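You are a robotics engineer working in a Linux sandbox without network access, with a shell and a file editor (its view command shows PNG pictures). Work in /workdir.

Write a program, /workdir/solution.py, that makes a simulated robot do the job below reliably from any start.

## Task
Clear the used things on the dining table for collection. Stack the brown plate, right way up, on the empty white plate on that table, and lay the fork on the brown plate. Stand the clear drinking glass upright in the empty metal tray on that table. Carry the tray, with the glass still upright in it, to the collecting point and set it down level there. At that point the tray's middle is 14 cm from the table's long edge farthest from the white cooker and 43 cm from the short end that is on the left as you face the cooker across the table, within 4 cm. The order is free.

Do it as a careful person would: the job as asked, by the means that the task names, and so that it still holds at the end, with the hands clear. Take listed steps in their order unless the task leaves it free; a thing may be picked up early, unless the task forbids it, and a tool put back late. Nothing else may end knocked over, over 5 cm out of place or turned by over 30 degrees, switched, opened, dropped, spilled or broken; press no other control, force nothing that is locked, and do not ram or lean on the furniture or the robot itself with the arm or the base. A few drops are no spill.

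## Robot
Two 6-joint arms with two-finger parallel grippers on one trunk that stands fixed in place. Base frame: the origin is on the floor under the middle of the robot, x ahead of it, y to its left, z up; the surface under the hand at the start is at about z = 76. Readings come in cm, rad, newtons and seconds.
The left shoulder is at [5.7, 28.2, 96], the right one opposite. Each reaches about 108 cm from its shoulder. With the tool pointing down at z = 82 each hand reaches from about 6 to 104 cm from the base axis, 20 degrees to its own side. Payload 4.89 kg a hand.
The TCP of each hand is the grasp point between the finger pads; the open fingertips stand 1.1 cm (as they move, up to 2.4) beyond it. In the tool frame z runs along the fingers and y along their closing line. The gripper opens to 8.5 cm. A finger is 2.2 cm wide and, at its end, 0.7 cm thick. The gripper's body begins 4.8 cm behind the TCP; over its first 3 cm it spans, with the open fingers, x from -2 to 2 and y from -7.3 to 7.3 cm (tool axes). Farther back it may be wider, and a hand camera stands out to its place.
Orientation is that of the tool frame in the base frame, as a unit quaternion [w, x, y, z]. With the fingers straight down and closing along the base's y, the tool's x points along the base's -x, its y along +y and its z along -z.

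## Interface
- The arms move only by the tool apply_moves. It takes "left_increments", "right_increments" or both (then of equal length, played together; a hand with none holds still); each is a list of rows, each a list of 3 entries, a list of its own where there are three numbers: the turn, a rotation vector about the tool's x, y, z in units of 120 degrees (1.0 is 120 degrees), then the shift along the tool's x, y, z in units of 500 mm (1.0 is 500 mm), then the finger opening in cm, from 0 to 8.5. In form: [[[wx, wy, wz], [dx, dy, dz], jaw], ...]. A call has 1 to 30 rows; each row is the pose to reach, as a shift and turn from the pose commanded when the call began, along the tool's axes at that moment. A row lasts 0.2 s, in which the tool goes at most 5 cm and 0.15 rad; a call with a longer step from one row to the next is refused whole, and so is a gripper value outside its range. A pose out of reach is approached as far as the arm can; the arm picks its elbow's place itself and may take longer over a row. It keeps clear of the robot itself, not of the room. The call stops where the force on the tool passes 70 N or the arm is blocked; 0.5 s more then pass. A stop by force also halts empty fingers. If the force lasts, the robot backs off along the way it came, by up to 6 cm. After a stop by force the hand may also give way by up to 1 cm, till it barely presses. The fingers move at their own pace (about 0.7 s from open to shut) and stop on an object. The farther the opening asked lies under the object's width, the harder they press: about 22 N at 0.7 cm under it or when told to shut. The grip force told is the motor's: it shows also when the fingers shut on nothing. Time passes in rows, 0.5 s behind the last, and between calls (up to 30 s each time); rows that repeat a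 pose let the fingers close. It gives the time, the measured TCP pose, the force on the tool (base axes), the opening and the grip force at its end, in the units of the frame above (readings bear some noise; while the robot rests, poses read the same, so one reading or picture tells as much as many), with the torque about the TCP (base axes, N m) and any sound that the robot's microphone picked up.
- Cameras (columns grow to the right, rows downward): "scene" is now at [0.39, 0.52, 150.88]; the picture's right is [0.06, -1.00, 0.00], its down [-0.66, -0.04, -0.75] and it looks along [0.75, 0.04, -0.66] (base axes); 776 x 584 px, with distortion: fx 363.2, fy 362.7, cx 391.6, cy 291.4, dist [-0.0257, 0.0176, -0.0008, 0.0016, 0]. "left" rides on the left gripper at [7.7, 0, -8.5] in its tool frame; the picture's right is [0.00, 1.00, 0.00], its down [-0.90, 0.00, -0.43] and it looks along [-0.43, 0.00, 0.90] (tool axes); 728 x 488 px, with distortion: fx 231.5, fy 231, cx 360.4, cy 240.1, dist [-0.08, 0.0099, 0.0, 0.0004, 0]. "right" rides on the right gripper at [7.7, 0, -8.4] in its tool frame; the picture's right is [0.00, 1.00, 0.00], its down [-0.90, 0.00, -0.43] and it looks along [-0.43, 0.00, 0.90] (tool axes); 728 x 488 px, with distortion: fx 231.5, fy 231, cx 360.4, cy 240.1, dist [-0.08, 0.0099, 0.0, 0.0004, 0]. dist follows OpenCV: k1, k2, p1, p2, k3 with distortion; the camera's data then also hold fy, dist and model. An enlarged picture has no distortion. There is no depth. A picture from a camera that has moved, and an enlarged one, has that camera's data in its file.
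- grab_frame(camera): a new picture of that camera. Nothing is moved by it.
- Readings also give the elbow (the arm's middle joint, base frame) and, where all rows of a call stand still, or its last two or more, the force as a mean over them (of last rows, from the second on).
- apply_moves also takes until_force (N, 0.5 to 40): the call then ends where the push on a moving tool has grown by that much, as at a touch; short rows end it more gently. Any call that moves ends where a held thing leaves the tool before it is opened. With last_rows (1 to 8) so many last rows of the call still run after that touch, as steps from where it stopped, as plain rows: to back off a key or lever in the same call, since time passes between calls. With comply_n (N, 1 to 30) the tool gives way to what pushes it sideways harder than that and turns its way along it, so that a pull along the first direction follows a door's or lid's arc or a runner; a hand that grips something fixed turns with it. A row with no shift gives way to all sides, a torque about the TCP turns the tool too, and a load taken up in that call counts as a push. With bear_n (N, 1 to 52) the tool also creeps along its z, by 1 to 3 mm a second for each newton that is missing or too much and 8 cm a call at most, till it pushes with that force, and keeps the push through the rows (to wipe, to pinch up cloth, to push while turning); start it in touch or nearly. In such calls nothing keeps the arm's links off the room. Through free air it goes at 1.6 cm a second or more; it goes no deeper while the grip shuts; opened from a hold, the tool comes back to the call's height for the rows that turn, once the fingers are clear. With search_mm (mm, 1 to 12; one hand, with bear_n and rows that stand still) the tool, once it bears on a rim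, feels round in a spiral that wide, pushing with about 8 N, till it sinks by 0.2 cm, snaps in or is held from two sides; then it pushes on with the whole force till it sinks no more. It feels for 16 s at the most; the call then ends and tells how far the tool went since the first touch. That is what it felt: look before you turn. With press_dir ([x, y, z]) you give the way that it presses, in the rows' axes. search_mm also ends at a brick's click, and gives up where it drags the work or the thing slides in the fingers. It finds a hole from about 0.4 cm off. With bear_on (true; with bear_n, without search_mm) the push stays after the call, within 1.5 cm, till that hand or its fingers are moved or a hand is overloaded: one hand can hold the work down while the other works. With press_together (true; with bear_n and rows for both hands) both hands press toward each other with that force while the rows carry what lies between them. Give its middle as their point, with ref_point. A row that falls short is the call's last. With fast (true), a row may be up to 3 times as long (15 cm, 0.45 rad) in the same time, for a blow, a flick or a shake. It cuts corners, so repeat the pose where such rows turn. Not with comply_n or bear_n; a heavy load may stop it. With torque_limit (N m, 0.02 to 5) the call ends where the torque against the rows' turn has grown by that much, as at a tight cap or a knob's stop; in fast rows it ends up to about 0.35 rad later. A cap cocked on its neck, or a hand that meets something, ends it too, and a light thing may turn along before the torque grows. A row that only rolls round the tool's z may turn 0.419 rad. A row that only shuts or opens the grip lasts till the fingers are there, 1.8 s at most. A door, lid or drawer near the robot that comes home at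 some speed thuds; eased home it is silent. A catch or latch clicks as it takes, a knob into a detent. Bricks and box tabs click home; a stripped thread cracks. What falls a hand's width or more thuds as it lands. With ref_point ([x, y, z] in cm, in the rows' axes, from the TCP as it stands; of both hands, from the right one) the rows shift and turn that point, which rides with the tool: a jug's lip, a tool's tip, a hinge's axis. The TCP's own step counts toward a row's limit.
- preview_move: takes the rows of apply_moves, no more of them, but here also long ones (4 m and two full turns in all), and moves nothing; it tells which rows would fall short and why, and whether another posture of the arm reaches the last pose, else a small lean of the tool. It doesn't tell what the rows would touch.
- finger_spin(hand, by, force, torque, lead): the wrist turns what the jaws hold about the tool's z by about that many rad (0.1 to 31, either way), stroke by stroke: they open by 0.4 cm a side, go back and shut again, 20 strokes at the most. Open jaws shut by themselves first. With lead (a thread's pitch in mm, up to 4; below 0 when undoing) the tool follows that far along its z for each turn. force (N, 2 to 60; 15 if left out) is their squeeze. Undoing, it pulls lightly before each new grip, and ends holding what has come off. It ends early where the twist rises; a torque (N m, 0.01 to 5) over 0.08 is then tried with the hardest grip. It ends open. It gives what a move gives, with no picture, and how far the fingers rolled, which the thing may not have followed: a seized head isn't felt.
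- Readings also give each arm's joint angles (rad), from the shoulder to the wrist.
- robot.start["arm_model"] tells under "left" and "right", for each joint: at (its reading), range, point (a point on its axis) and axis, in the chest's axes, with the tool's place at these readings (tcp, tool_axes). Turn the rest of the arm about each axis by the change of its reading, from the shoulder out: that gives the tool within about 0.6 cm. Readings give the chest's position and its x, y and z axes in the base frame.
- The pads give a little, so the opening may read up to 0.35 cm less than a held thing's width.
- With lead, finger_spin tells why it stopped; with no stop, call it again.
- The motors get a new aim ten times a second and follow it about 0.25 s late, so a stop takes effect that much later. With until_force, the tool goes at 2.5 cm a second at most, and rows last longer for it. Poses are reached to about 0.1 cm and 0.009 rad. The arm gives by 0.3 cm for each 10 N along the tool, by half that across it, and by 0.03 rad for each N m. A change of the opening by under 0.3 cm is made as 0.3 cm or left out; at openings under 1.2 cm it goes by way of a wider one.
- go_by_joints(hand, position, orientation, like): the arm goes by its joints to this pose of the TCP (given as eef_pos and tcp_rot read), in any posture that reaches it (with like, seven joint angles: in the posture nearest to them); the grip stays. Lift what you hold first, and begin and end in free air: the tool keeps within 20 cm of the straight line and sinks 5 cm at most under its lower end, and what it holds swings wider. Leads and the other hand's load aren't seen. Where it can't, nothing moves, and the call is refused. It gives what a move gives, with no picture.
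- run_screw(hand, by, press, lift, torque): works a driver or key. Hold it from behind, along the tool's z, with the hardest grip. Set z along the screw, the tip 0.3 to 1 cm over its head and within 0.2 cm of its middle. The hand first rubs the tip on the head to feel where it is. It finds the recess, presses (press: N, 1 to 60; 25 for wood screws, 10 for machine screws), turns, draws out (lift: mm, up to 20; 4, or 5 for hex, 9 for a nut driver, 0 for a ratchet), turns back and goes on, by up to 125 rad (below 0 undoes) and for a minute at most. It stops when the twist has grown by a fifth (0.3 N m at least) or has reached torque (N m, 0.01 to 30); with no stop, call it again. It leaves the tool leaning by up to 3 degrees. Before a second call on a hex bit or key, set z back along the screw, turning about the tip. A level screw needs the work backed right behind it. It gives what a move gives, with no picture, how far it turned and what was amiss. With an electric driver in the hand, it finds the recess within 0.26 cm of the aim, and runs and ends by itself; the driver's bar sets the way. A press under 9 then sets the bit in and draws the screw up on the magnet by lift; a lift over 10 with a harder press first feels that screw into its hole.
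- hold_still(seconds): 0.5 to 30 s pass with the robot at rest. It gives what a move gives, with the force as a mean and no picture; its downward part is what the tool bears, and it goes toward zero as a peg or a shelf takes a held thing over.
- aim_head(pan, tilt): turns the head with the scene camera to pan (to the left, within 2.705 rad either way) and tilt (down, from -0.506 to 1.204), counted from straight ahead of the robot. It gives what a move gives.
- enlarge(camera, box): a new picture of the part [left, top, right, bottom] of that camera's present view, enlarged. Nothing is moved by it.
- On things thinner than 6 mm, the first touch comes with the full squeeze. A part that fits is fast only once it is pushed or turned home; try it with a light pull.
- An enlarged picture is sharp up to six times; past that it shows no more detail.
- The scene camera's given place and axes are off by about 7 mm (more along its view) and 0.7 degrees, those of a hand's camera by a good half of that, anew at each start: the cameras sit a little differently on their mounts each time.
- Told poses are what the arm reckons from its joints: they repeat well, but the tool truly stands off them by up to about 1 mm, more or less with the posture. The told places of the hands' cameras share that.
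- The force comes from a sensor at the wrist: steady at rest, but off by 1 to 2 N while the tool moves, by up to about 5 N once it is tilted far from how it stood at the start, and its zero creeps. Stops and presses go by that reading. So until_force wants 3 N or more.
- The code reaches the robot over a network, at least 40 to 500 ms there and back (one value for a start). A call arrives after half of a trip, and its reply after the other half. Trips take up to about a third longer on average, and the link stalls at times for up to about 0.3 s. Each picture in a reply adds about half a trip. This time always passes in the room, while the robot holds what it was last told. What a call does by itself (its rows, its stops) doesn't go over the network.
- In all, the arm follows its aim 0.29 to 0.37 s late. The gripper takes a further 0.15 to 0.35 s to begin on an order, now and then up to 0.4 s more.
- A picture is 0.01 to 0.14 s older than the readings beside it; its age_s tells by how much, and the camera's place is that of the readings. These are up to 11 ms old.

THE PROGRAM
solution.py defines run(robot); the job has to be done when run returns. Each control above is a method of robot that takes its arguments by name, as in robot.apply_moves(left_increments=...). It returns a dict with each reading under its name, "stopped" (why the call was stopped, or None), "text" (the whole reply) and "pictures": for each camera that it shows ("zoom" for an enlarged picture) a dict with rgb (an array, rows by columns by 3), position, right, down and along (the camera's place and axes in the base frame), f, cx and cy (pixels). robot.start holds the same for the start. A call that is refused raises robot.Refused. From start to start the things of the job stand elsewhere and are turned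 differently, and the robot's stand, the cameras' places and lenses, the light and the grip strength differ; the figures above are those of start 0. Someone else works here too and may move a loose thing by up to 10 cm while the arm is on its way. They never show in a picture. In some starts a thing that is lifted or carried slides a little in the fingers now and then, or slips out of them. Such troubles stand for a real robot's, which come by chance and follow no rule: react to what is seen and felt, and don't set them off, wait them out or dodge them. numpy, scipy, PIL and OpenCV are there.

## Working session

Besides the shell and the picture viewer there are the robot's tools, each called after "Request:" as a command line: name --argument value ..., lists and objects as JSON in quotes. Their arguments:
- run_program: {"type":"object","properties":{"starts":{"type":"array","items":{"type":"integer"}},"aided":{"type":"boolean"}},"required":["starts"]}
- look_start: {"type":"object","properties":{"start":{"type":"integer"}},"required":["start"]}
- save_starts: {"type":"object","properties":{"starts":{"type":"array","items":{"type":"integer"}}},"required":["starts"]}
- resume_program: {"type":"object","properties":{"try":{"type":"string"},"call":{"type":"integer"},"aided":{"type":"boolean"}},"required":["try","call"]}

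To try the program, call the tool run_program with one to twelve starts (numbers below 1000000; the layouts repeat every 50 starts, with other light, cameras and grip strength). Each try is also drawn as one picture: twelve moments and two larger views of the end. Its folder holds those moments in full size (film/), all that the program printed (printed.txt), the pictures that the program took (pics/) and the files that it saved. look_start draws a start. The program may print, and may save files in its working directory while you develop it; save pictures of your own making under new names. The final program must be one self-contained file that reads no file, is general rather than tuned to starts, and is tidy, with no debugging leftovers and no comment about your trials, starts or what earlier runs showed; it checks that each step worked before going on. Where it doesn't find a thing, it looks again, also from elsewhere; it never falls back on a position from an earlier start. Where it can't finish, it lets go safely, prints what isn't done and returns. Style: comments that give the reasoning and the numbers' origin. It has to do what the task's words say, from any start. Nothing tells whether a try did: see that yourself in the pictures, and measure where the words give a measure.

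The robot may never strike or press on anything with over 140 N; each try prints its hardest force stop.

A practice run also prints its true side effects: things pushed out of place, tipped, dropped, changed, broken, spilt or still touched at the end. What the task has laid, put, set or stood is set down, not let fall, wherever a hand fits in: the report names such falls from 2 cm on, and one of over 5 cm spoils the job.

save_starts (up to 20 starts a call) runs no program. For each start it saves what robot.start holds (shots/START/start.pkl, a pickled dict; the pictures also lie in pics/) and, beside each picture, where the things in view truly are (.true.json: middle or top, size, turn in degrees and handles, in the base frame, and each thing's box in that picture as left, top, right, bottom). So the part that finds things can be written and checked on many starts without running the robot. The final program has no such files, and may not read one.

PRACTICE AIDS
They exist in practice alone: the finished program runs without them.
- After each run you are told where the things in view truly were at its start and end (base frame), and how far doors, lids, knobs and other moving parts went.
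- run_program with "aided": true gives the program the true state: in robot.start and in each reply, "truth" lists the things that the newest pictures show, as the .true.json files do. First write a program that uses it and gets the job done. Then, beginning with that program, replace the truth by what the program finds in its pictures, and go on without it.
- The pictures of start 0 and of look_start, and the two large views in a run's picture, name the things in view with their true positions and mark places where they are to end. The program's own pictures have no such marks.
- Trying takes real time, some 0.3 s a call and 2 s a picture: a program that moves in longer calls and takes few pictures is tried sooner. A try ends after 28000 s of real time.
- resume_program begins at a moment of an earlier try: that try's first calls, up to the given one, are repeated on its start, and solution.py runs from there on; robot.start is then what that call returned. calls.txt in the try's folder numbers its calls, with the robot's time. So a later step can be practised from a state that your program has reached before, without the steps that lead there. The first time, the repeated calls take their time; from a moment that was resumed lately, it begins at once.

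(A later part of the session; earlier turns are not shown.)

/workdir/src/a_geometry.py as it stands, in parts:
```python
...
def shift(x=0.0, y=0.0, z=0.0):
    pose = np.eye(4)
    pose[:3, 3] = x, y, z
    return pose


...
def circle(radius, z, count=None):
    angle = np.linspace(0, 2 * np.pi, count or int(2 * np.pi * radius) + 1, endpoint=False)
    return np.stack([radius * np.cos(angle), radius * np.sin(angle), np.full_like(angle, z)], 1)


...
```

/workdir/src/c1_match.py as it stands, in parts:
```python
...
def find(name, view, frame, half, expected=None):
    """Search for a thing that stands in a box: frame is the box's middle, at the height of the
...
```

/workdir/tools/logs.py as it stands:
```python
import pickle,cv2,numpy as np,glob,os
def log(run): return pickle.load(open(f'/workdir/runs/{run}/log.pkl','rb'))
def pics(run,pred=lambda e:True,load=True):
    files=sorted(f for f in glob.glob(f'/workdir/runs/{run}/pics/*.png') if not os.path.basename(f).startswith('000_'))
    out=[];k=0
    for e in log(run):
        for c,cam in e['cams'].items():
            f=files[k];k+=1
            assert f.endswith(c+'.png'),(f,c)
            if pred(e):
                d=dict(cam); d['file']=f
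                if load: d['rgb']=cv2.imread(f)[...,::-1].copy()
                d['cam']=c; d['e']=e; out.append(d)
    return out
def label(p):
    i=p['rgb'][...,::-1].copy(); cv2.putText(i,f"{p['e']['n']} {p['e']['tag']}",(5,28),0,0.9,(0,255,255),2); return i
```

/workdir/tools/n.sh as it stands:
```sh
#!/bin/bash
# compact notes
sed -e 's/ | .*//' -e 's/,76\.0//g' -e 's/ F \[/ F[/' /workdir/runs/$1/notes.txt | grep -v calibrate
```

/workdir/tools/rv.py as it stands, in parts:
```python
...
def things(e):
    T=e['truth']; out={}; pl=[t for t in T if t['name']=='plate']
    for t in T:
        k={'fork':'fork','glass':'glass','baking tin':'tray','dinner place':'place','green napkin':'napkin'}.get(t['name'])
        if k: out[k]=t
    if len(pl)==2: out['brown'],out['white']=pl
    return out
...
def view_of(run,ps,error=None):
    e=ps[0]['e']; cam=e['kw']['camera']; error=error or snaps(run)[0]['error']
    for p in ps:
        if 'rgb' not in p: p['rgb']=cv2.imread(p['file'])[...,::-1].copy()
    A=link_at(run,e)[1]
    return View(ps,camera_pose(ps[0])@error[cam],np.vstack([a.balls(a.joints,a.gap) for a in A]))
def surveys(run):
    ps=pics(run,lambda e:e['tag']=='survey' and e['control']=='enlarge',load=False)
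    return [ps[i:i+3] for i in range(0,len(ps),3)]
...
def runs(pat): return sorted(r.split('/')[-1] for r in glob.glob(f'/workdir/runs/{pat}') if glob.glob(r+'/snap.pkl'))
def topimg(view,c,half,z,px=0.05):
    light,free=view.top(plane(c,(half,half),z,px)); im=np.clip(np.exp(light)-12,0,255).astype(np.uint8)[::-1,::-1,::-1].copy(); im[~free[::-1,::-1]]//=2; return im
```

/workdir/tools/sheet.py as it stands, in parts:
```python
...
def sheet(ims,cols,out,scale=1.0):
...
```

Request:
run_program --starts '[201,205,217,221,222,223,224,225,226,227,228,229]' --aided true

```text
start 201: the program ran to its end; ended at 507 s after 183 calls; force stops 0; side effects: none; picture: runs/034_start201/film.png
truly, at the start (base frame, cm): plate middle [65.0, 16.0, 77.4], turned -90.0 degrees; plate middle [91.0, 26.0, 77.4], turned -90.0 degrees; fork middle [76.7, -0.2, 76.4], turned -10.0 degrees; glass middle [80.0, -10.8, 80.7], turned 42.0 degrees; baking tin middle [75.9, -35.1, 78.3], turned -176.0 degrees; dinner place top [70.0, 30.0, 76.0], turned -90.0 degrees; mug middle [90.8, 42.5, 80.6], turned -60.0 degrees
truly, at the end (base frame, cm): plate middle [90.6, 26.0, 78.3], turned -74.0 degrees; plate middle [91.0, 26.0, 77.4], turned -90.0 degrees; fork middle [90.2, 25.7, 79.3], turned -15.0 degrees; glass middle [66.7, 21.8, 81.1], turned 60.0 degrees; baking tin middle [67.3, 21.8, 78.2], turned -90.0 degrees; dinner place top [70.0, 30.0, 76.0], turned -90.0 degrees; green napkin middle [70.0, -47.9, 76.1], its own corners [[56.2, -37.7, 76.1], [59.7, -61.3, 76.1], [83.4, -57.2, 76.1], [79.5, -34.8, 76.6]], 100% lying open
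truly, parts that move: egg box lid turns from 0 (shut) to 150 (open) degrees: -0 at the start, -0 to -0 on the way, -0 at the end
Done.

start 205: the program ran to its end; ended at 496 s after 192 calls; force stops 0; side effects: none; picture: runs/034_start205/film.png
truly, at the start (base frame, cm): plate middle [60.0, 11.0, 77.4], turned -90.0 degrees; plate middle [86.0, 21.0, 77.4], turned -90.0 degrees; fork middle [64.5, -12.6, 76.4], turned 94.0 degrees; glass middle [75.1, -9.8, 80.7], turned -143.0 degrees; baking tin middle [63.0, -34.1, 78.3], turned -175.0 degrees; dinner place top [65.0, 25.0, 76.0], turned -90.0 degrees; mug middle [85.8, 37.5, 80.6], turned -60.0 degrees
truly, at the end (base frame, cm): plate middle [86.2, 21.0, 78.3], turned -61.0 degrees; plate middle [86.1, 21.1, 77.4], turned -91.0 degrees; fork middle [85.8, 21.3, 79.3], turned 105.0 degrees; glass middle [61.9, 16.6, 81.1], turned -123.0 degrees; baking tin middle [62.1, 16.6, 78.2], turned -91.0 degrees; dinner place top [65.0, 25.0, 76.0], turned -90.0 degrees; green napkin middle [65.1, -53.5, 76.1], its own corners [[52.1, -42.4, 76.1], [54.1, -66.2, 76.1], [78.1, -63.0, 76.1], [75.7, -42.0, 76.1]], 100% lying open; mug middle [85.8, 37.5, 80.6], turned -60.0 degrees
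Done.

start 217: the program ran to its end; ended at 455 s after 181 calls; force stops 0; side effects: none; picture: runs/034_start217/film.png
truly, at the start (base frame, cm): plate middle [60.0, 16.0, 77.4], turned -90.0 degrees; plate middle [86.0, 26.0, 77.4], turned -90.0 degrees; fork middle [64.0, -1.1, 76.4], turned -90.0 degrees; glass middle [82.7, 1.2, 80.7], turned 51.0 degrees; baking tin middle [68.2, -29.0, 78.3], turned 18.0 degrees; dinner place top [65.0, 30.0, 76.0], turned -90.0 degrees; green napkin middle [65.2, -48.1, 76.1], its own corners [[51.3, -37.4, 76.1], [54.2, -61.2, 76.1], [78.2, -58.5, 76.1], [75.3, -34.8, 76.6]], 100% lying open
truly, at the end (base frame, cm): plate middle [85.8, 25.9, 78.3], turned -61.0 degrees; plate middle [86.0, 26.0, 77.4], turned -90.0 degrees; fork middle [85.5, 25.9, 79.3], turned -45.0 degrees; glass middle [62.0, 22.0, 81.1], turned -13.0 degrees; baking tin middle [62.0, 22.1, 78.2], turned -90.0 degrees; dinner place top [65.0, 30.0, 76.0], turned -90.0 degrees; green napkin middle [65.2, -48.1, 76.1], its own corners [[51.6, -37.4, 76.1], [54.5, -61.1, 76.1], [78.4, -58.0, 76.1], [75.0, -35.2, 76.6]], 100% lying open; mug middle [85.8, 42.5, 80.6], turned -60.0 degrees
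Done.

start 221: the program ran to its end; ended at 521 s after 183 calls; force stops 0; side effects: none; picture: runs/034_start221/film.png
truly, at the start (base frame, cm): plate middle [62.4, 20.0, 77.4], turned 177.0 degrees; plate middle [86.0, 26.0, 77.4], turned -90.0 degrees; fork middle [76.3, 0.3, 76.4], turned 11.0 degrees; glass middle [80.6, -8.0, 80.7], turned -76.0 degrees; baking tin middle [75.0, -28.4, 78.3], turned -176.0 degrees; dinner place top [65.0, 30.0, 76.0], turned -90.0 degrees; mug middle [85.8, 42.5, 80.6], turned -60.0 degrees; green napkin middle [65.2, -48.1, 76.1], its own corners [[51.3, -37.4, 76.1], [54.2, -61.2, 76.1], [78.2, -58.5, 76.1], [75.3, -34.8, 76.6]], 100% lying open
truly, at the end (base frame, cm): plate middle [86.3, 26.1, 78.3], turned -168.0 degrees; plate middle [86.0, 26.0, 77.4], turned -90.0 degrees; fork middle [86.1, 26.1, 79.2], turned 15.0 degrees; glass middle [62.7, 21.9, 81.1], turned -59.0 degrees; baking tin middle [62.5, 21.9, 78.2], turned -89.0 degrees; dinner place top [65.0, 30.0, 76.0], turned -90.0 degrees; green napkin middle [65.3, -48.0, 76.1], its own corners [[51.6, -37.4, 76.1], [54.6, -61.1, 76.1], [78.6, -57.9, 76.1], [75.3, -35.4, 76.6]], 100% lying open; mug middle [85.8, 42.5, 80.6], turned -60.0 degrees
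truly, parts that move: egg box lid turns from 0 (shut) to 150 (open) degrees: -0 at the start, -0 to -0 on the way, -0 at the end
Done.

start 222: the program ran to its end; ended at 493 s after 172 calls; force stops 0; side effects: none; picture: runs/034_start222/film.png
truly, at the start (base frame, cm): plate middle [60.0, 21.0, 77.4], turned -90.0 degrees; plate middle [86.0, 31.0, 77.4], turned -90.0 degrees; fork middle [68.7, 2.6, 76.4], turned 14.0 degrees; glass middle [86.9, 2.6, 80.7], turned 147.0 degrees; baking tin middle [73.8, -25.1, 78.3], turned 99.0 degrees; dinner place top [65.0, 35.0, 76.0], turned -90.0 degrees; mug middle [85.8, 47.5, 80.6], turned -60.0 degrees; green napkin middle [65.2, -43.1, 76.1], its own corners [[51.3, -32.4, 76.1], [54.2, -56.2, 76.1], [78.2, -53.5, 76.1], [75.3, -29.8, 76.6]], 100% lying open
truly, at the end (base frame, cm): plate middle [85.6, 30.8, 78.3], turned -63.0 degrees; plate middle [86.0, 31.0, 77.4], turned -90.0 degrees; fork middle [85.4, 30.9, 79.3], turned 0.0 degrees; glass middle [62.0, 27.2, 81.1], turned 88.0 degrees; baking tin middle [62.2, 27.3, 78.2], turned 90.0 degrees; dinner place top [65.0, 35.0, 76.0], turned -90.0 degrees; green napkin middle [64.6, -43.3, 76.1], its own corners [[51.6, -33.0, 76.1], [54.6, -56.6, 76.1], [78.2, -52.0, 76.1], [72.2, -30.2, 77.0]], 100% lying open; mug middle [85.8, 47.5, 80.6], turned -60.0 degrees
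Done.

start 223: the program ran to its end; ended at 463 s after 163 calls; force stops 0; side effects: none; picture: runs/034_start223/film.png
truly, at the start (base frame, cm): plate middle [65.0, 16.0, 77.4], turned -90.0 degrees; plate middle [91.0, 26.0, 77.4], turned -90.0 degrees; fork middle [69.0, -1.1, 76.4], turned -90.0 degrees; glass middle [84.4, -0.3, 80.7], turned 159.0 degrees; baking tin middle [78.8, -28.5, 78.3], turned 97.0 degrees; dinner place top [70.0, 30.0, 76.0], turned -90.0 degrees; mug middle [90.8, 42.5, 80.6], turned -60.0 degrees
truly, at the end (base frame, cm): plate middle [90.6, 26.0, 78.3], turned -78.0 degrees; plate middle [91.0, 26.0, 77.4], turned -90.0 degrees; fork middle [90.6, 25.7, 79.2], turned -45.0 degrees; glass middle [67.0, 21.6, 81.1], turned 95.0 degrees; baking tin middle [67.0, 21.4, 78.2], turned 89.0 degrees; dinner place top [70.0, 30.0, 76.0], turned -90.0 degrees; green napkin middle [70.2, -48.0, 76.1], its own corners [[56.5, -37.4, 76.1], [59.5, -61.1, 76.1], [83.5, -57.8, 76.1], [79.8, -35.2, 76.6]], 100% lying open
Done.

start 224: the program ran to its end; ended at 254 s after 110 calls; force stops 0; side effects: none; picture: runs/034_start224/film.png
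truly, at the start (base frame, cm): plate middle [60.0, 16.0, 77.4], turned -90.0 degrees; plate middle [86.0, 26.0, 77.4], turned -90.0 degrees; fork middle [62.4, -5.4, 76.4], turned -136.0 degrees; glass middle [87.0, -13.7, 80.7], turned -93.0 degrees; baking tin middle [64.4, -25.1, 78.2], turned 2.0 degrees; dinner place top [65.0, 30.0, 76.0], turned -90.0 degrees; green napkin middle [65.2, -48.1, 76.1], its own corners [[51.3, -37.4, 76.1], [54.2, -61.2, 76.1], [78.2, -58.5, 76.1], [75.3, -34.8, 76.6]], 100% lying open
truly, at the end (base frame, cm): plate middle [85.7, 25.9, 78.3], turned -61.0 degrees; plate middle [86.0, 26.0, 77.4], turned -90.0 degrees; fork middle [85.5, 25.6, 79.2], turned -135.0 degrees; glass middle [62.1, 22.2, 81.1], turned -5.0 degrees; baking tin middle [62.1, 22.0, 78.2], turned 90.0 degrees; dinner place top [65.0, 30.0, 76.0], turned -90.0 degrees; green napkin middle [65.2, -48.1, 76.1], its own corners [[51.3, -37.4, 76.1], [54.2, -61.2, 76.1], [78.2, -58.5, 76.1], [75.3, -34.8, 76.6]], 100% lying open; mug middle [85.8, 42.5, 80.6], turned -60.0 degrees
Done.

start 225: the program ran to its end; ended at 392 s after 163 calls; force stops 0; side effects: none; picture: runs/034_start225/film.png
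truly, at the start (base frame, cm): plate middle [65.0, 16.0, 77.4], turned -90.0 degrees; plate middle [91.0, 26.0, 77.4], turned -90.0 degrees; fork middle [73.3, -3.2, 76.4], turned 24.0 degrees; glass middle [89.5, 6.7, 80.7], turned 21.0 degrees; baking tin middle [74.2, -27.4, 78.3], turned -172.0 degrees; dinner place top [70.0, 30.0, 76.0], turned -90.0 degrees; green napkin middle [70.2, -48.1, 76.1], its own corners [[56.3, -37.5, 76.1], [59.2, -61.2, 76.1], [83.2, -58.5, 76.1], [80.3, -34.8, 76.5]], 100% lying open
truly, at the end (base frame, cm): plate middle [90.6, 26.0, 78.3], turned -77.0 degrees; plate middle [91.0, 26.0, 77.4], turned -90.0 degrees; fork middle [89.9, 25.7, 79.3], turned 15.0 degrees; glass middle [67.0, 21.6, 81.1], turned -50.0 degrees; baking tin middle [67.0, 21.4, 78.2], turned 90.0 degrees; dinner place top [70.0, 30.0, 76.0], turned -90.0 degrees; green napkin middle [70.3, -48.0, 76.1], its own corners [[56.6, -37.5, 76.1], [59.8, -61.2, 76.1], [83.7, -57.6, 76.1], [79.6, -35.6, 77.4]], 100% lying open
Done.

start 226: the program ran to its end; ended at 674 s after 228 calls; force stops 0; side effects: none; picture: runs/034_start226/film.png
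truly, at the start (base frame, cm): plate middle [64.0, 26.4, 77.4], turned 5.0 degrees; plate middle [91.0, 31.0, 77.4], turned -90.0 degrees; fork middle [72.6, 2.9, 76.4], turned 132.0 degrees; glass middle [88.7, 4.3, 80.7], turned -62.0 degrees; baking tin middle [70.0, -21.9, 78.3], turned 168.0 degrees; dinner place top [70.0, 35.0, 76.0], turned -90.0 degrees; green napkin middle [70.2, -43.1, 76.1], its own corners [[56.3, -32.5, 76.1], [59.2, -56.2, 76.1], [83.2, -53.5, 76.1], [80.3, -29.8, 76.6]], 100% lying open
truly, at the end (base frame, cm): plate middle [91.3, 30.7, 78.3], turned 18.0 degrees; plate middle [90.8, 30.8, 77.4], turned -88.0 degrees; fork middle [91.0, 30.8, 79.3], turned 135.0 degrees; glass middle [66.4, 26.9, 81.1], turned -46.0 degrees; baking tin middle [66.7, 26.8, 78.2], turned 89.0 degrees; dinner place top [70.0, 35.0, 76.0], turned -90.0 degrees; green napkin middle [70.0, -43.1, 76.1], its own corners [[56.1, -33.1, 76.1], [60.0, -56.7, 76.1], [83.7, -52.0, 76.1], [78.3, -29.6, 76.3]], 100% lying open
Done.

start 227: the program ran to its end; ended at 619 s after 199 calls; force stops 0; side effects: none; picture: runs/034_start227/film.png
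truly, at the start (base frame, cm): plate middle [65.0, 21.0, 77.4], turned -90.0 degrees; plate middle [91.0, 31.0, 77.4], turned -90.0 degrees; fork middle [78.2, -4.3, 76.4], turned 5.0 degrees; glass middle [81.0, 3.4, 80.7], turned -159.0 degrees; baking tin middle [75.8, -20.7, 78.3], turned 163.0 degrees; dinner place top [70.0, 35.0, 76.0], turned -90.0 degrees; mug middle [90.8, 47.5, 80.6], turned -60.0 degrees; green napkin middle [70.2, -43.1, 76.1], its own corners [[56.3, -32.5, 76.1], [59.2, -56.2, 76.1], [83.2, -53.5, 76.1], [80.3, -29.8, 76.6]], 100% lying open
truly, at the end (base frame, cm): plate middle [90.9, 31.0, 78.3], turned -76.0 degrees; plate middle [91.0, 31.0, 77.4], turned -90.0 degrees; fork middle [90.6, 30.7, 79.2], turned 0.0 degrees; glass middle [69.8, 27.5, 81.1], turned -50.0 degrees; baking tin middle [66.9, 26.8, 78.2], turned -90.0 degrees; dinner place top [70.0, 35.0, 76.0], turned -90.0 degrees; green napkin middle [69.9, -43.1, 76.1], its own corners [[56.5, -32.4, 76.1], [59.4, -56.1, 76.1], [83.2, -52.5, 76.1], [79.8, -30.7, 76.6]], 100% lying open
Done.

start 228: the program ran to its end; ended at 513 s after 183 calls; force stops 0; side effects: none; picture: runs/034_start228/film.png
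truly, at the start (base frame, cm): plate middle [63.2, 17.4, 77.4], turned -156.0 degrees; plate middle [91.0, 21.0, 77.4], turned -90.0 degrees; fork middle [72.1, -7.9, 76.4], turned 18.0 degrees; glass middle [87.4, -8.3, 80.7], turned -115.0 degrees; baking tin middle [81.5, -32.7, 78.3], turned -173.0 degrees; dinner place top [70.0, 25.0, 76.0], turned -90.0 degrees; green napkin middle [70.2, -53.1, 76.1], its own corners [[56.3, -42.5, 76.1], [59.2, -66.2, 76.1], [83.2, -63.5, 76.1], [80.3, -39.8, 76.6]], 100% lying open
truly, at the end (base frame, cm): plate middle [90.7, 21.1, 78.3], turned -144.0 degrees; plate middle [91.0, 21.0, 77.4], turned -90.0 degrees; fork middle [91.2, 21.1, 79.3], turned 15.0 degrees; glass middle [67.0, 16.8, 81.1], turned -95.0 degrees; baking tin middle [67.1, 17.0, 78.2], turned -90.0 degrees; dinner place top [70.0, 25.0, 76.0], turned -90.0 degrees; green napkin middle [70.2, -53.3, 76.1], its own corners [[56.8, -42.6, 76.1], [59.6, -66.3, 76.1], [83.5, -62.8, 76.1], [79.7, -40.6, 76.6]], 100% lying open
truly, parts that move: egg box lid turns from 0 (shut) to 150 (open) degrees: -0 at the start, -0 to -0 on the way, -0 at the end
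Done.

start 229: the program ran to its end; ended at 278 s after 110 calls; force stops 0; side effects: none; picture: runs/034_start229/film.png
truly, at the start (base frame, cm): plate middle [66.3, 16.3, 77.4], turned -180.0 degrees; plate middle [91.0, 21.0, 77.4], turned -90.0 degrees; fork middle [74.9, -6.3, 76.4], turned -173.0 degrees; glass middle [88.8, 1.8, 80.7], turned 109.0 degrees; baking tin middle [78.9, -27.0, 78.2], turned -168.0 degrees; dinner place top [70.0, 25.0, 76.0], turned -90.0 degrees; mug middle [90.8, 37.5, 80.6], turned -60.0 degrees
truly, at the end (base frame, cm): plate middle [90.7, 20.7, 78.3], turned 178.0 degrees; plate middle [91.0, 21.0, 77.4], turned -90.0 degrees; fork middle [90.6, 20.6, 79.2], turned -180.0 degrees; glass middle [66.8, 16.7, 81.1], turned 164.0 degrees; baking tin middle [66.8, 16.8, 78.2], turned -91.0 degrees; dinner place top [70.0, 25.0, 76.0], turned -90.0 degrees; green napkin middle [70.2, -53.1, 76.1], its own corners [[56.3, -42.5, 76.1], [59.2, -66.2, 76.1], [83.2, -63.5, 76.1], [80.3, -39.8, 76.6]], 100% lying open
Done.
```

```bash
cd /workdir; ls runs/034_start226; cat runs/034_start226/printed.txt | head; for r in runs/034*; do echo "== $(basename $r): $(grep PLAN $r/notes.txt | awk '{printf "%s-%s ",$3,$4}')"; grep -h "FAILED\|STOP\|SOUND\|None\|!!\|sunk [12]\|REFUSED" $r/notes.txt | sed -e 's/ | .*//' -e 's/,76\.0//g' | sed -E 's/ [a-z]+\([^)]*\)e0\.[0-8]( |$)/ /g; s/ [a-z]+\([^)]*\)e0\.[0-8]( |$)/ /g' | cut -c1-130; done
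```

```text
calls.txt
film
film.png
log.pkl
notes.txt
pics
printed.txt
snap.pkl
solution.py
Done.
== 034_start201: goal-brown goal-fork stopover-glass seat-tray pull-tray goal-glass goal-tray goal-napkin 
[36]   held (76.8,20.6,80.3)e1.4!! exp (77.5,20.9,80.3)e0.6 true z [79.4, 83.9] br0.60
[39]   held (91.1,26.5,80.2)e0.4 exp (90.5,25.9,80.2)e1.3!! true z [79.8, 83.4] br0.67
[58]   close brown (89.2,25.6,76.9)e1.5!! moved 0.8 br0.88 br0.91
[60]   close brown (89.2,25.6,76.9)e1.5!! moved 0.8 br0.89 br0.90
[80]   sunk 1.8 true 2.1
[172] SURVEY 10s brown(89.2,25.6,76.9)e1.4!! fork(90.1,25.7,78.6 y-16)e0.1 
[183] SURVEY 12s glass(66.6,21.7,76.4)e0.2 fork(91.2,26.1,77.7 y-16)e1.0!! 
== 034_start205: goal-brown goal-fork stopover-glass seat-tray seat-tray pull-tray goal-glass goal-tray goal-napkin 
[36]   held (69.8,14.1,80.2)e1.1!! exp (71.8,15.7,80.2)e1.6!! true z [78.6, 84.4] br0.57
[39]   held (86.7,21.6,80.1)e0.3 exp (85.8,21.0,80.1)e1.3!! true z [79.7, 83.0] br1.09
[93]   close tray (61.6,-34.4 y5)e1.4!! moved 1.6 tr0.86
[93]   approach FAILED
[102]   close tray (61.6,-34.4 y5)e1.4!! moved 1.7 tr0.86
[141] SURVEY 12s glass(61.8,8.0)e0.1 napkin(68.4,-47.0 y6)e0.9!!
[163] SURVEY 11s glass(82.3,-17.0,76.4)e0.2 napkin(68.4,-47.0 y6)e0.9!!
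[181] SURVEY 11s glass(61.9,16.7,76.4)e0.1 napkin(68.4,-47.1 y6)e0.9!!
== 034_start217: seat-tray seat-tray pull-tray goal-glass goal-brown goal-fork goal-tray goal-napkin 
== 034_start221: goal-brown goal-fork stopover-glass seat-tray pull-tray goal-glass goal-tray goal-napkin 
[58]   close brown (84.8,25.7,76.9)e1.6!! moved 1.3 br0.86 br0.80
[60]   close brown (85.2,25.9,76.9)e1.2!! moved 0.9 br0.79 br0.88
== 034_start222: seat-tray pull-tray goal-glass goal-brown goal-fork goal-tray goal-napkin 
[28] SURVEY 11s glassNone 
[79] SURVEY 12s glass(87.2,2.5)e0.3 napkin(70.9,-38.8 y7)e0.8!!
[101] SURVEY 11s glass(85.5,-15.1,76.4)e0.3 napkin(70.9,-38.8 y7)e0.8!!
[123] SURVEY 10s glass(85.5,-15.1,76.4)e0.3 napkin(70.9,-38.8 y7)e0.8!!
[143] SURVEY 11s glass(85.5,-15.1,76.4)e0.3 napkin(70.9,-38.8 y7)e0.8!!
[161] SURVEY 11s glass(62.1,27.1,76.4)e0.1 napkin(70.9,-38.8 y7)e0.8!!
[164]   close napkin (70.9,-38.6 y7)e0.9!! moved 0.2 na0.60
== 034_start223: seat-tray pull-tray goal-glass goal-brown goal-fork goal-tray goal-napkin 
[103]   held (92.3,26.2,80.1)e1.0!! exp (91.0,25.8,80.1)e0.5 true z [79.3, 84.2] br0.55
[122]   close brown (89.7,25.5,76.9)e1.0!! moved 0.9 br0.80 br0.84
[124]   close brown (89.7,25.4,76.9)e1.1!! moved 0.9 br0.79 br0.86
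== 034_start224: goal-glass goal-brown goal-fork goal-tray 
== 034_start225: seat-tray pull-tray goal-glass goal-brown goal-fork goal-tray goal-napkin 
[122]   close brown None  br0.14 br0.00
[124]   close brown (89.4,25.5,76.9)e1.3!! moved 0.8 br0.74 br0.77
== 034_start226: seat-tray goal-brown goal-brown goal-fork seat-tray stopover-glass seat-tray pull-tray goal-glass goal-tray goal-napkin 
[49]   approach FAILED
[63]   held (78.9,25.4,80.3)e0.2 exp (78.6,26.2,80.3)e1.0!! true z [79.0, 83.8] br0.79
[66]   held (90.9,30.9,80.1)e1.1!! exp (90.9,30.9,80.1)e1.1!! true z [76.8, 82.7] br0.34
[85]   close brown (92.2,31.1)e1.0!! moved 1.2 br0.96 br0.82
== 034_start227: goal-brown stopover-glass goal-fork pull-tray goal-glass goal-tray goal-tray goal-tray goal-tray goal-napkin 
[36]   held (76.9,25.3,80.4)e1.5!! exp (77.9,25.7,80.4)e0.5 true z [79.3, 84.4] br0.52
[39]   held (92.2,31.5,80.0)e0.2 exp (90.9,30.6,80.0)e1.5!! true z [79.6, 83.5] br0.73
[53]   approach FAILED
[67]   close brown (91.7,31.0)e1.0!! moved 1.3 br1.09 br0.95
[69]   close brown (89.5,30.3,76.9)e1.4!! moved 1.0 br0.97 br0.98
[133]   STOP stopped in row 6 (left hand): the held thing left the tool; the commanded pose is now the measured one
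[133]   carry FAILED gap 0.00 F [-0.3, 0.8, -0.4] h3.0
[148]   STOP stopped in row 13 (left hand): the held thing left the tool; the commanded pose is now the measured one
[148]   carry FAILED gap 0.00 F [-0.6, 0.5, -0.7] h3.0
[163]   STOP stopped in row 11 (left hand): the held thing left the tool; the commanded pose is now the measured one
[163]   carry FAILED gap 0.00 F [0.2, 0.3, 0.3] h3.0
== 034_start228: goal-brown goal-fork stopover-glass seat-tray pull-tray goal-glass goal-tray goal-napkin 
[37]   close white (91.9,21.1)e0.9!! moved 0.2 wh1.04
[39]   held (92.4,21.0,80.2)e1.2!! exp (91.6,21.0,80.2)e0.6 true z [79.6, 84.0] br0.66
[70] SURVEY 11s glass(87.6,-8.5)e0.2 fork(92.2,21.2,78.6 y15)e1.0!! 
[90] SURVEY 11s glass(67.4,8.0)e0.4 fork(92.2,21.2,78.6 y15)e1.0!! 
[108] SURVEY 12s glass(67.4,8.0)e0.4 fork(92.2,21.2,78.6 y15)e1.0!! 
[132] SURVEY 12s glass(67.4,8.0)e0.4 fork(92.2,21.2,78.6 y15)e1.0!! 
[154] SURVEY 11s glass(86.5,-18.5,76.4)e0.2 fork(92.2,21.2,78.6 y15)e1.0!! 
[172] SURVEY 11s glass(67.6,17.0,76.4)e0.6 fork(92.3,21.2,78.6 y15)e1.1!! 
[183] SURVEY 11s glass(67.6,17.0,76.4)e0.6 fork(92.3,21.2,78.6 y15)e1.1!! 
== 034_start229: goal-glass goal-brown goal-fork goal-tray 
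```

```bash
cd /workdir && cat > /tmp/t8.py <<'E'
import sys,os; sys.path.insert(0,'/workdir/tools')
from rv import *
ims=[]
for run,n in (('034_start201',172),('034_start201',58),('034_start221',58),('034_start225',124),('034_start227',69),('034_start225',122)):
    ps=[p for p in pics(run,lambda e:e['control']=='enlarge' and (e['n']==n or e['tag']=='survey' and n-3<e['n']<=n),load=False)]
    T=things(ps[0]['e']); v=view_of(run,ps)
    if 'brown' not in T: print('no truth'); T=things(surveys(run)[-1][0]['e'])
    g=shift(*T['brown']['centre'][:2],76.9)
    a=find('brown',v,g,(5,5)); b=find('brown',v,g,(0.2,0.2))
    print(run,n,f'{a[0]:.2f}',np.round((a[1]-g)[:2,3],1),f'{b[0]:.2f}',np.round((b[1]-g)[:2,3],1))
    im=topimg(v,g[:2,3],15,79.5,0.06)
    c=(np.array(im.shape[:2])//2); d=(a[1]-g)[:2,3]/0.06
    for q in circle(11/0.06,0,24): cv2.circle(im,(int(c[1]-q[1]-d[1]),int(c[0]-q[0]-d[0])),2,(0,0,255),-1); cv2.circle(im,(int(c[1]-q[1]),int(c[0]-q[0])),2,(0,255,0),-1)
    ims.append(im)
sheet(ims,3,'/workdir/view/a.png')
E
python3 /tmp/t8.py; tools/n.sh 034_start227 | sed -n '/PLAN goal tray/,$p' | cut -c1-170
```

```text
034_start201 172 0.72 [-1.3 -0.4] 0.38 [ 0.2 -0.3]
034_start201 58 0.76 [-1.4 -0.6] 0.59 [-0.1 -0.3]
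034_start221 58 0.68 [-1.1 -0.2] 0.63 [-0.1  0. ]
034_start225 124 0.63 [-0.1 -0.1] 0.63 [-0.1 -0.1]
034_start227 69 0.82 [-1.2 -0.7] 0.76 [-0.2 -0.3]
034_start225 122 0.00 [-1.6  0.3] 0.00 [ 0.1 -0.2]
[125] PLAN goal tray left lean 8 to (66.9,26.7) turn 107 1s
[128]   close tray (78.9,-11.1 y-17)e0.2 moved 0.0 tr1.26
[130]   take True gap 0.27 F[0.4, 0.7, 0.6] short 0.04
[133]   STOP stopped in row 6 (left hand): the held thing left the tool; the commanded pose is now the measured one
[133]   carry FAILED gap 0.00 F[-0.3, 0.8, -0.4] h3.0
[140] SURVEY 11s brown(90.7,30.7,76.9)e0.4 white(90.9,30.6)e0.4 tray(77.1,-9.3 y-10)e0.1 glass(76.5,-10.3,76.4)e0.2 fork(90.8,30.5,78.6 y-1)e0.3 napkin(73.8,-38.7 y5)e0.4
[140] PLAN goal tray left lean 8 to (66.9,26.7) turn 100 1s
[143]   close tray (77.1,-9.3 y-10)e0.1 moved 0.0 tr1.18
[145]   take True gap 0.27 F[-0.9, 0.7, 0.1] short 0.11
[148]   STOP stopped in row 13 (left hand): the held thing left the tool; the commanded pose is now the measured one
[148]   carry FAILED gap 0.00 F[-0.6, 0.5, -0.7] h3.0
[155] SURVEY 12s brown(90.7,30.7,76.9)e0.4 white(90.9,30.6)e0.4 tray(68.5,1.1 y22)e0.1 glass(68.9,-0.4,76.4)e0.1 fork(90.8,30.5,78.6 y-1)e0.3 napkin(73.8,-38.7 y5)e0.4
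[155] PLAN goal tray left lean 8 to (66.9,26.7) turn 68 0s
[158]   close tray (68.5,1.1 y22)e0.1 moved 0.0 tr1.14
[160]   take True gap 0.27 F[-0.9, 1.6, 0.4] short 0.05
[163]   STOP stopped in row 11 (left hand): the held thing left the tool; the commanded pose is now the measured one
[163]   carry FAILED gap 0.00 F[0.2, 0.3, 0.3] h3.0
[170] SURVEY 12s brown(90.7,30.7,76.9)e0.4 white(90.9,30.6)e0.4 tray(68.0,6.4 y51)e0.1 glass(70.7,5.2,76.4)e0.0 fork(90.8,30.5,78.6 y-1)e0.3 napkin(73.8,-38.7 y5)e0.4
[170] PLAN goal tray left lean 8 to (66.9,26.7) turn 39 0s
[173]   close tray (68.0,6.3 y51)e0.2 moved 0.1 tr0.95
[175]   take True gap 0.27 F[-1.1, 1.0, 0.6] short 0.08
[178]   carry True gap 0.27 F[-0.6, 0.2, -2.8] h3.0
[180]   set_down True gap 0.27 F[-0.5, 0.2, -1.4] dz 0.05
[188] SURVEY 11s brown(90.7,30.6,76.9)e0.4 white(90.9,30.6)e0.4 tray(67.0,26.6 y90)e0.2 glass(69.8,27.3,76.4)e0.2 fork(90.8,30.5,78.6 y-1)e0.3 napkin(73.8,-38.7 y5)e0.4
[188] PLAN goal napkin right lean 0 to (70.0,-43.1) turn 0 0s
[191]   close napkin (73.8,-38.6 y6)e0.4 moved 0.2 na0.70
[193]   slid
[199] SURVEY 11s brown(90.7,30.6,76.9)e0.4 white(90.9,30.6)e0.4 tray(67.0,26.6 y90)e0.2 glass(69.8,27.3,76.4)e0.2 fork(90.8,30.5,78.6 y-1)e0.3 napkin(69.9,-42.9 y6)e0.2
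```

View /workdir/view/a.png

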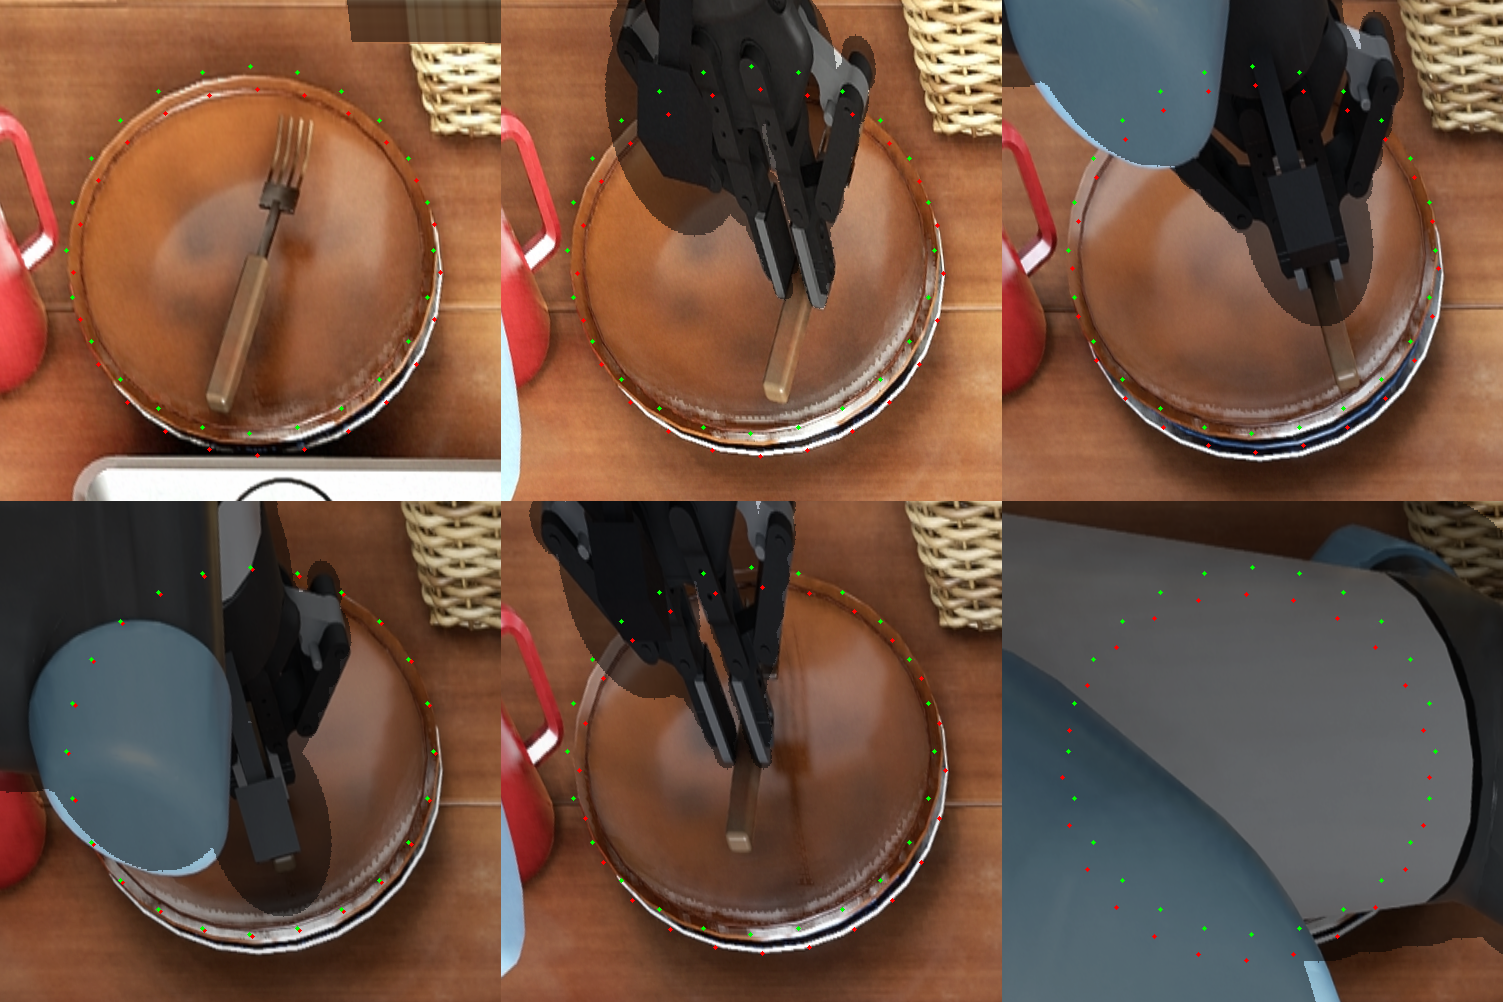

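```bash
cd /workdir; python3 - <<'E'
import sys; sys.path.insert(0,'tools')
from rv import *
L=log('034_start227')
for e in L[128:180]:
    if e['control']=='apply_moves' and e['tag'] in('take','carry','set_down',None) :
        s=e['state']; print(e['n'],e['tag'],e['kw'],round(s['clock'],1),s['left_eef_pos'],s['left_finger_gap'],s['left_grasp_force'],s['left_force'],s['left_moment'])
for r in runs('03[34]*'):
    L=log(r); g=[(e['state'][k+'_grasp_force']) for e in L if e['tag']=='take' and 'until_force' not in e['kw'] for k in('left','right') if k+'_increments' in e['kw']]
    print(r,g)
E
```

```text
129 take {'left_increments': 13, 'until_force': 6} 411.4 [81.58, -2.3, 79.71] 3.15 0.0 [0.1, 0.7, 0.3] [-0.12, -0.01, 0.01]
130 take {'left_increments': 5} 414.4 [81.58, -2.31, 79.69] 0.27 38.2 [0.4, 0.7, 0.6] [0.07, 0.14, -0.01]
131 None {'left_increments': 5} 416.6 [81.62, -2.27, 82.72] 0.27 38.0 [-0.1, 0.9, -4.2] [0.14, -0.09, 0.0]
132 carry {'left_increments': 1} 418.0 [81.62, -2.37, 82.7] 0.27 38.2 [-0.2, 0.9, -3.9] [0.15, -0.13, 0.0]
133 carry {'left_increments': 25} 420.5 [73.44, 3.91, 82.69] 0.0 34.5 [-0.3, 0.8, -0.4] [-0.12, -0.04, 0.02]
135 None {'left_increments': 5} 425.6 [73.46, 4.58, 94.65] 0.0 34.5 [0.2, 0.5, -0.8] [-0.11, 0.01, 0.02]
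144 take {'left_increments': 13, 'until_force': 6} 457.6 [78.83, -0.2, 79.65] 3.24 0.0 [-0.2, 0.5, 0.1] [-0.08, -0.06, 0.03]
145 take {'left_increments': 5} 460.4 [78.84, -0.19, 79.67] 0.27 38.4 [-0.9, 0.7, 0.1] [0.03, -0.47, 0.06]
146 None {'left_increments': 5} 462.6 [78.71, -0.27, 82.72] 0.27 38.1 [0.3, 0.8, -3.5] [0.16, -0.05, 0.01]
147 carry {'left_increments': 1} 464.0 [78.8, -0.19, 82.72] 0.27 38.6 [-0.1, 0.8, -3.9] [0.15, -0.1, 0.0]
148 carry {'left_increments': 24} 467.8 [60.95, 13.39, 82.69] 0.0 34.6 [-0.6, 0.5, -0.7] [-0.1, -0.08, 0.01]
150 None {'left_increments': 5} 472.9 [60.52, 13.95, 94.69] 0.0 34.8 [-0.3, 0.3, -1.0] [-0.07, -0.07, 0.02]
159 take {'left_increments': 12, 'until_force': 6} 504.3 [65.17, 9.65, 79.71] 3.21 0.0 [-0.9, 1.1, 0.3] [-0.15, -0.13, 0.02]
160 take {'left_increments': 5} 507.1 [65.17, 9.66, 79.7] 0.27 38.1 [-0.9, 1.6, 0.4] [-0.1, -0.09, 0.02]
161 None {'left_increments': 5} 509.2 [65.1, 9.59, 82.72] 0.27 37.8 [-0.5, 0.9, -3.4] [0.13, 0.03, 0.0]
162 carry {'left_increments': 1} 510.6 [65.16, 9.69, 82.65] 0.27 38.2 [0.3, 0.9, -3.0] [0.16, 0.16, -0.01]
163 carry {'left_increments': 21} 513.7 [59.52, 13.27, 82.71] 0.0 32.4 [0.2, 0.3, 0.3] [-0.03, 0.04, -0.01]
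165 None {'left_increments': 5} 518.8 [58.86, 13.5, 94.69] 0.0 32.5 [-0.4, 0.2, 0.0] [-0.03, -0.06, -0.01]
174 take {'left_increments': 13, 'until_force': 6} 550.5 [60.84, 12.14, 79.72] 3.15 0.0 [-0.4, 1.3, 0.5] [-0.19, -0.06, -0.02]
175 take {'left_increments': 5} 553.3 [60.84, 12.23, 79.72] 0.27 38.1 [-1.1, 1.0, 0.6] [0.31, -0.23, 0.15]
176 None {'left_increments': 5} 555.4 [60.87, 12.16, 82.67] 0.27 38.4 [-0.5, 0.3, -3.9] [0.12, 0.18, 0.0]
177 carry {'left_increments': 1} 556.8 [60.87, 12.16, 82.66] 0.27 38.1 [-0.4, 0.4, -3.8] [0.12, 0.19, 0.0]
178 carry {'left_increments': 15} 561.0 [57.81, 26.74, 82.74] 0.27 38.0 [-0.6, 0.2, -2.8] [-0.05, 0.24, 0.02]
179 set_down {'left_increments': 6, 'until_force': 4} 563.4 [57.62, 26.76, 81.2] 0.27 38.0 [-1.1, 0.3, -2.7] [-0.05, 0.19, 0.0]
180 set_down {'left_increments': 11, 'until_force': 4} 565.9 [57.68, 26.72, 79.75] 0.27 39.0 [-0.5, 0.2, -1.4] [-0.07, 0.24, 0.0]
033_start212 [43.1, 42.9, 43.4, 39.5]
033_start214 [39.4, 36.4, 40.2, 35.4]
033_start215 [37.1, 35.5, 37.7, 33.6]
033_start216 [38.0, 36.2, 39.4, 34.0]
033_start218 [25.1, 23.9, 24.6, 25.0, 20.5]
033_start219 [43.1, 43.6, 44.1, 39.1]
033_start220 [34.4, 32.0, 34.7, 30.8]
034_start201 [26.0, 26.9, 26.5, 22.3, 22.7, 26.5, 22.2]
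034_start205 [30.3, 32.9, 32.3, 28.4, 28.4, 32.3, 28.6]
034_start217 [26.5, 26.1, 26.9, 29.7, 28.7, 30.3, 26.4]
034_start221 [21.0, 23.1, 22.9, 18.9, 18.8, 22.9, 18.9]
034_start222 [21.6, 21.6, 25.1, 23.6, 25.9, 21.8]
034_start223 [39.7, 40.2, 44.0, 42.3, 44.9, 40.7]
034_start224 [34.2, 32.5, 35.1, 30.7]
034_start225 [37.7, 37.5, 41.4, 40.4, 42.1, 37.0]
034_start226 [32.9, 34.9, 36.8, 32.2, 36.1, 32.6, 32.3, 36.6, 32.5]
034_start227 [41.2, 42.9, 37.9, 41.9, 38.2, 38.4, 38.1, 38.1]
034_start228 [24.1, 25.5, 25.4, 21.4, 21.4, 25.6, 21.5]
034_start229 [41.4, 38.8, 41.8, 37.7]
```

```bash
cd /workdir && cat > tools/an.sh <<'E'
#!/bin/bash
# anomalies of a batch
for r in /workdir/runs/$1*; do echo "== $(basename $r): $(grep PLAN $r/notes.txt | awk '{printf "%s-%s ",$3,$4}' | sed 's/goal-//g')"; grep -h "FAILED\|STOP\|SOUND\|None\|e[2-9]\.[0-9]!!\|e1[0-9]\.[0-9]!!\|sunk [0-9.]* true [12]\|sunk [12]\|REFUSED" $r/notes.txt | sed -e 's/ | .*//' -e 's/,76\.0//g' | sed -E 's/ [a-z]+\([^)]*\)e[01]\.[0-9]!?!?( |$)/ /g; s/ [a-z]+\([^)]*\)e[01]\.[0-9]!?!?( |$)/ /g' | cut -c1-130 | head -${2:-14}; done
E
chmod +x tools/an.sh
```

```text
(no output)
```

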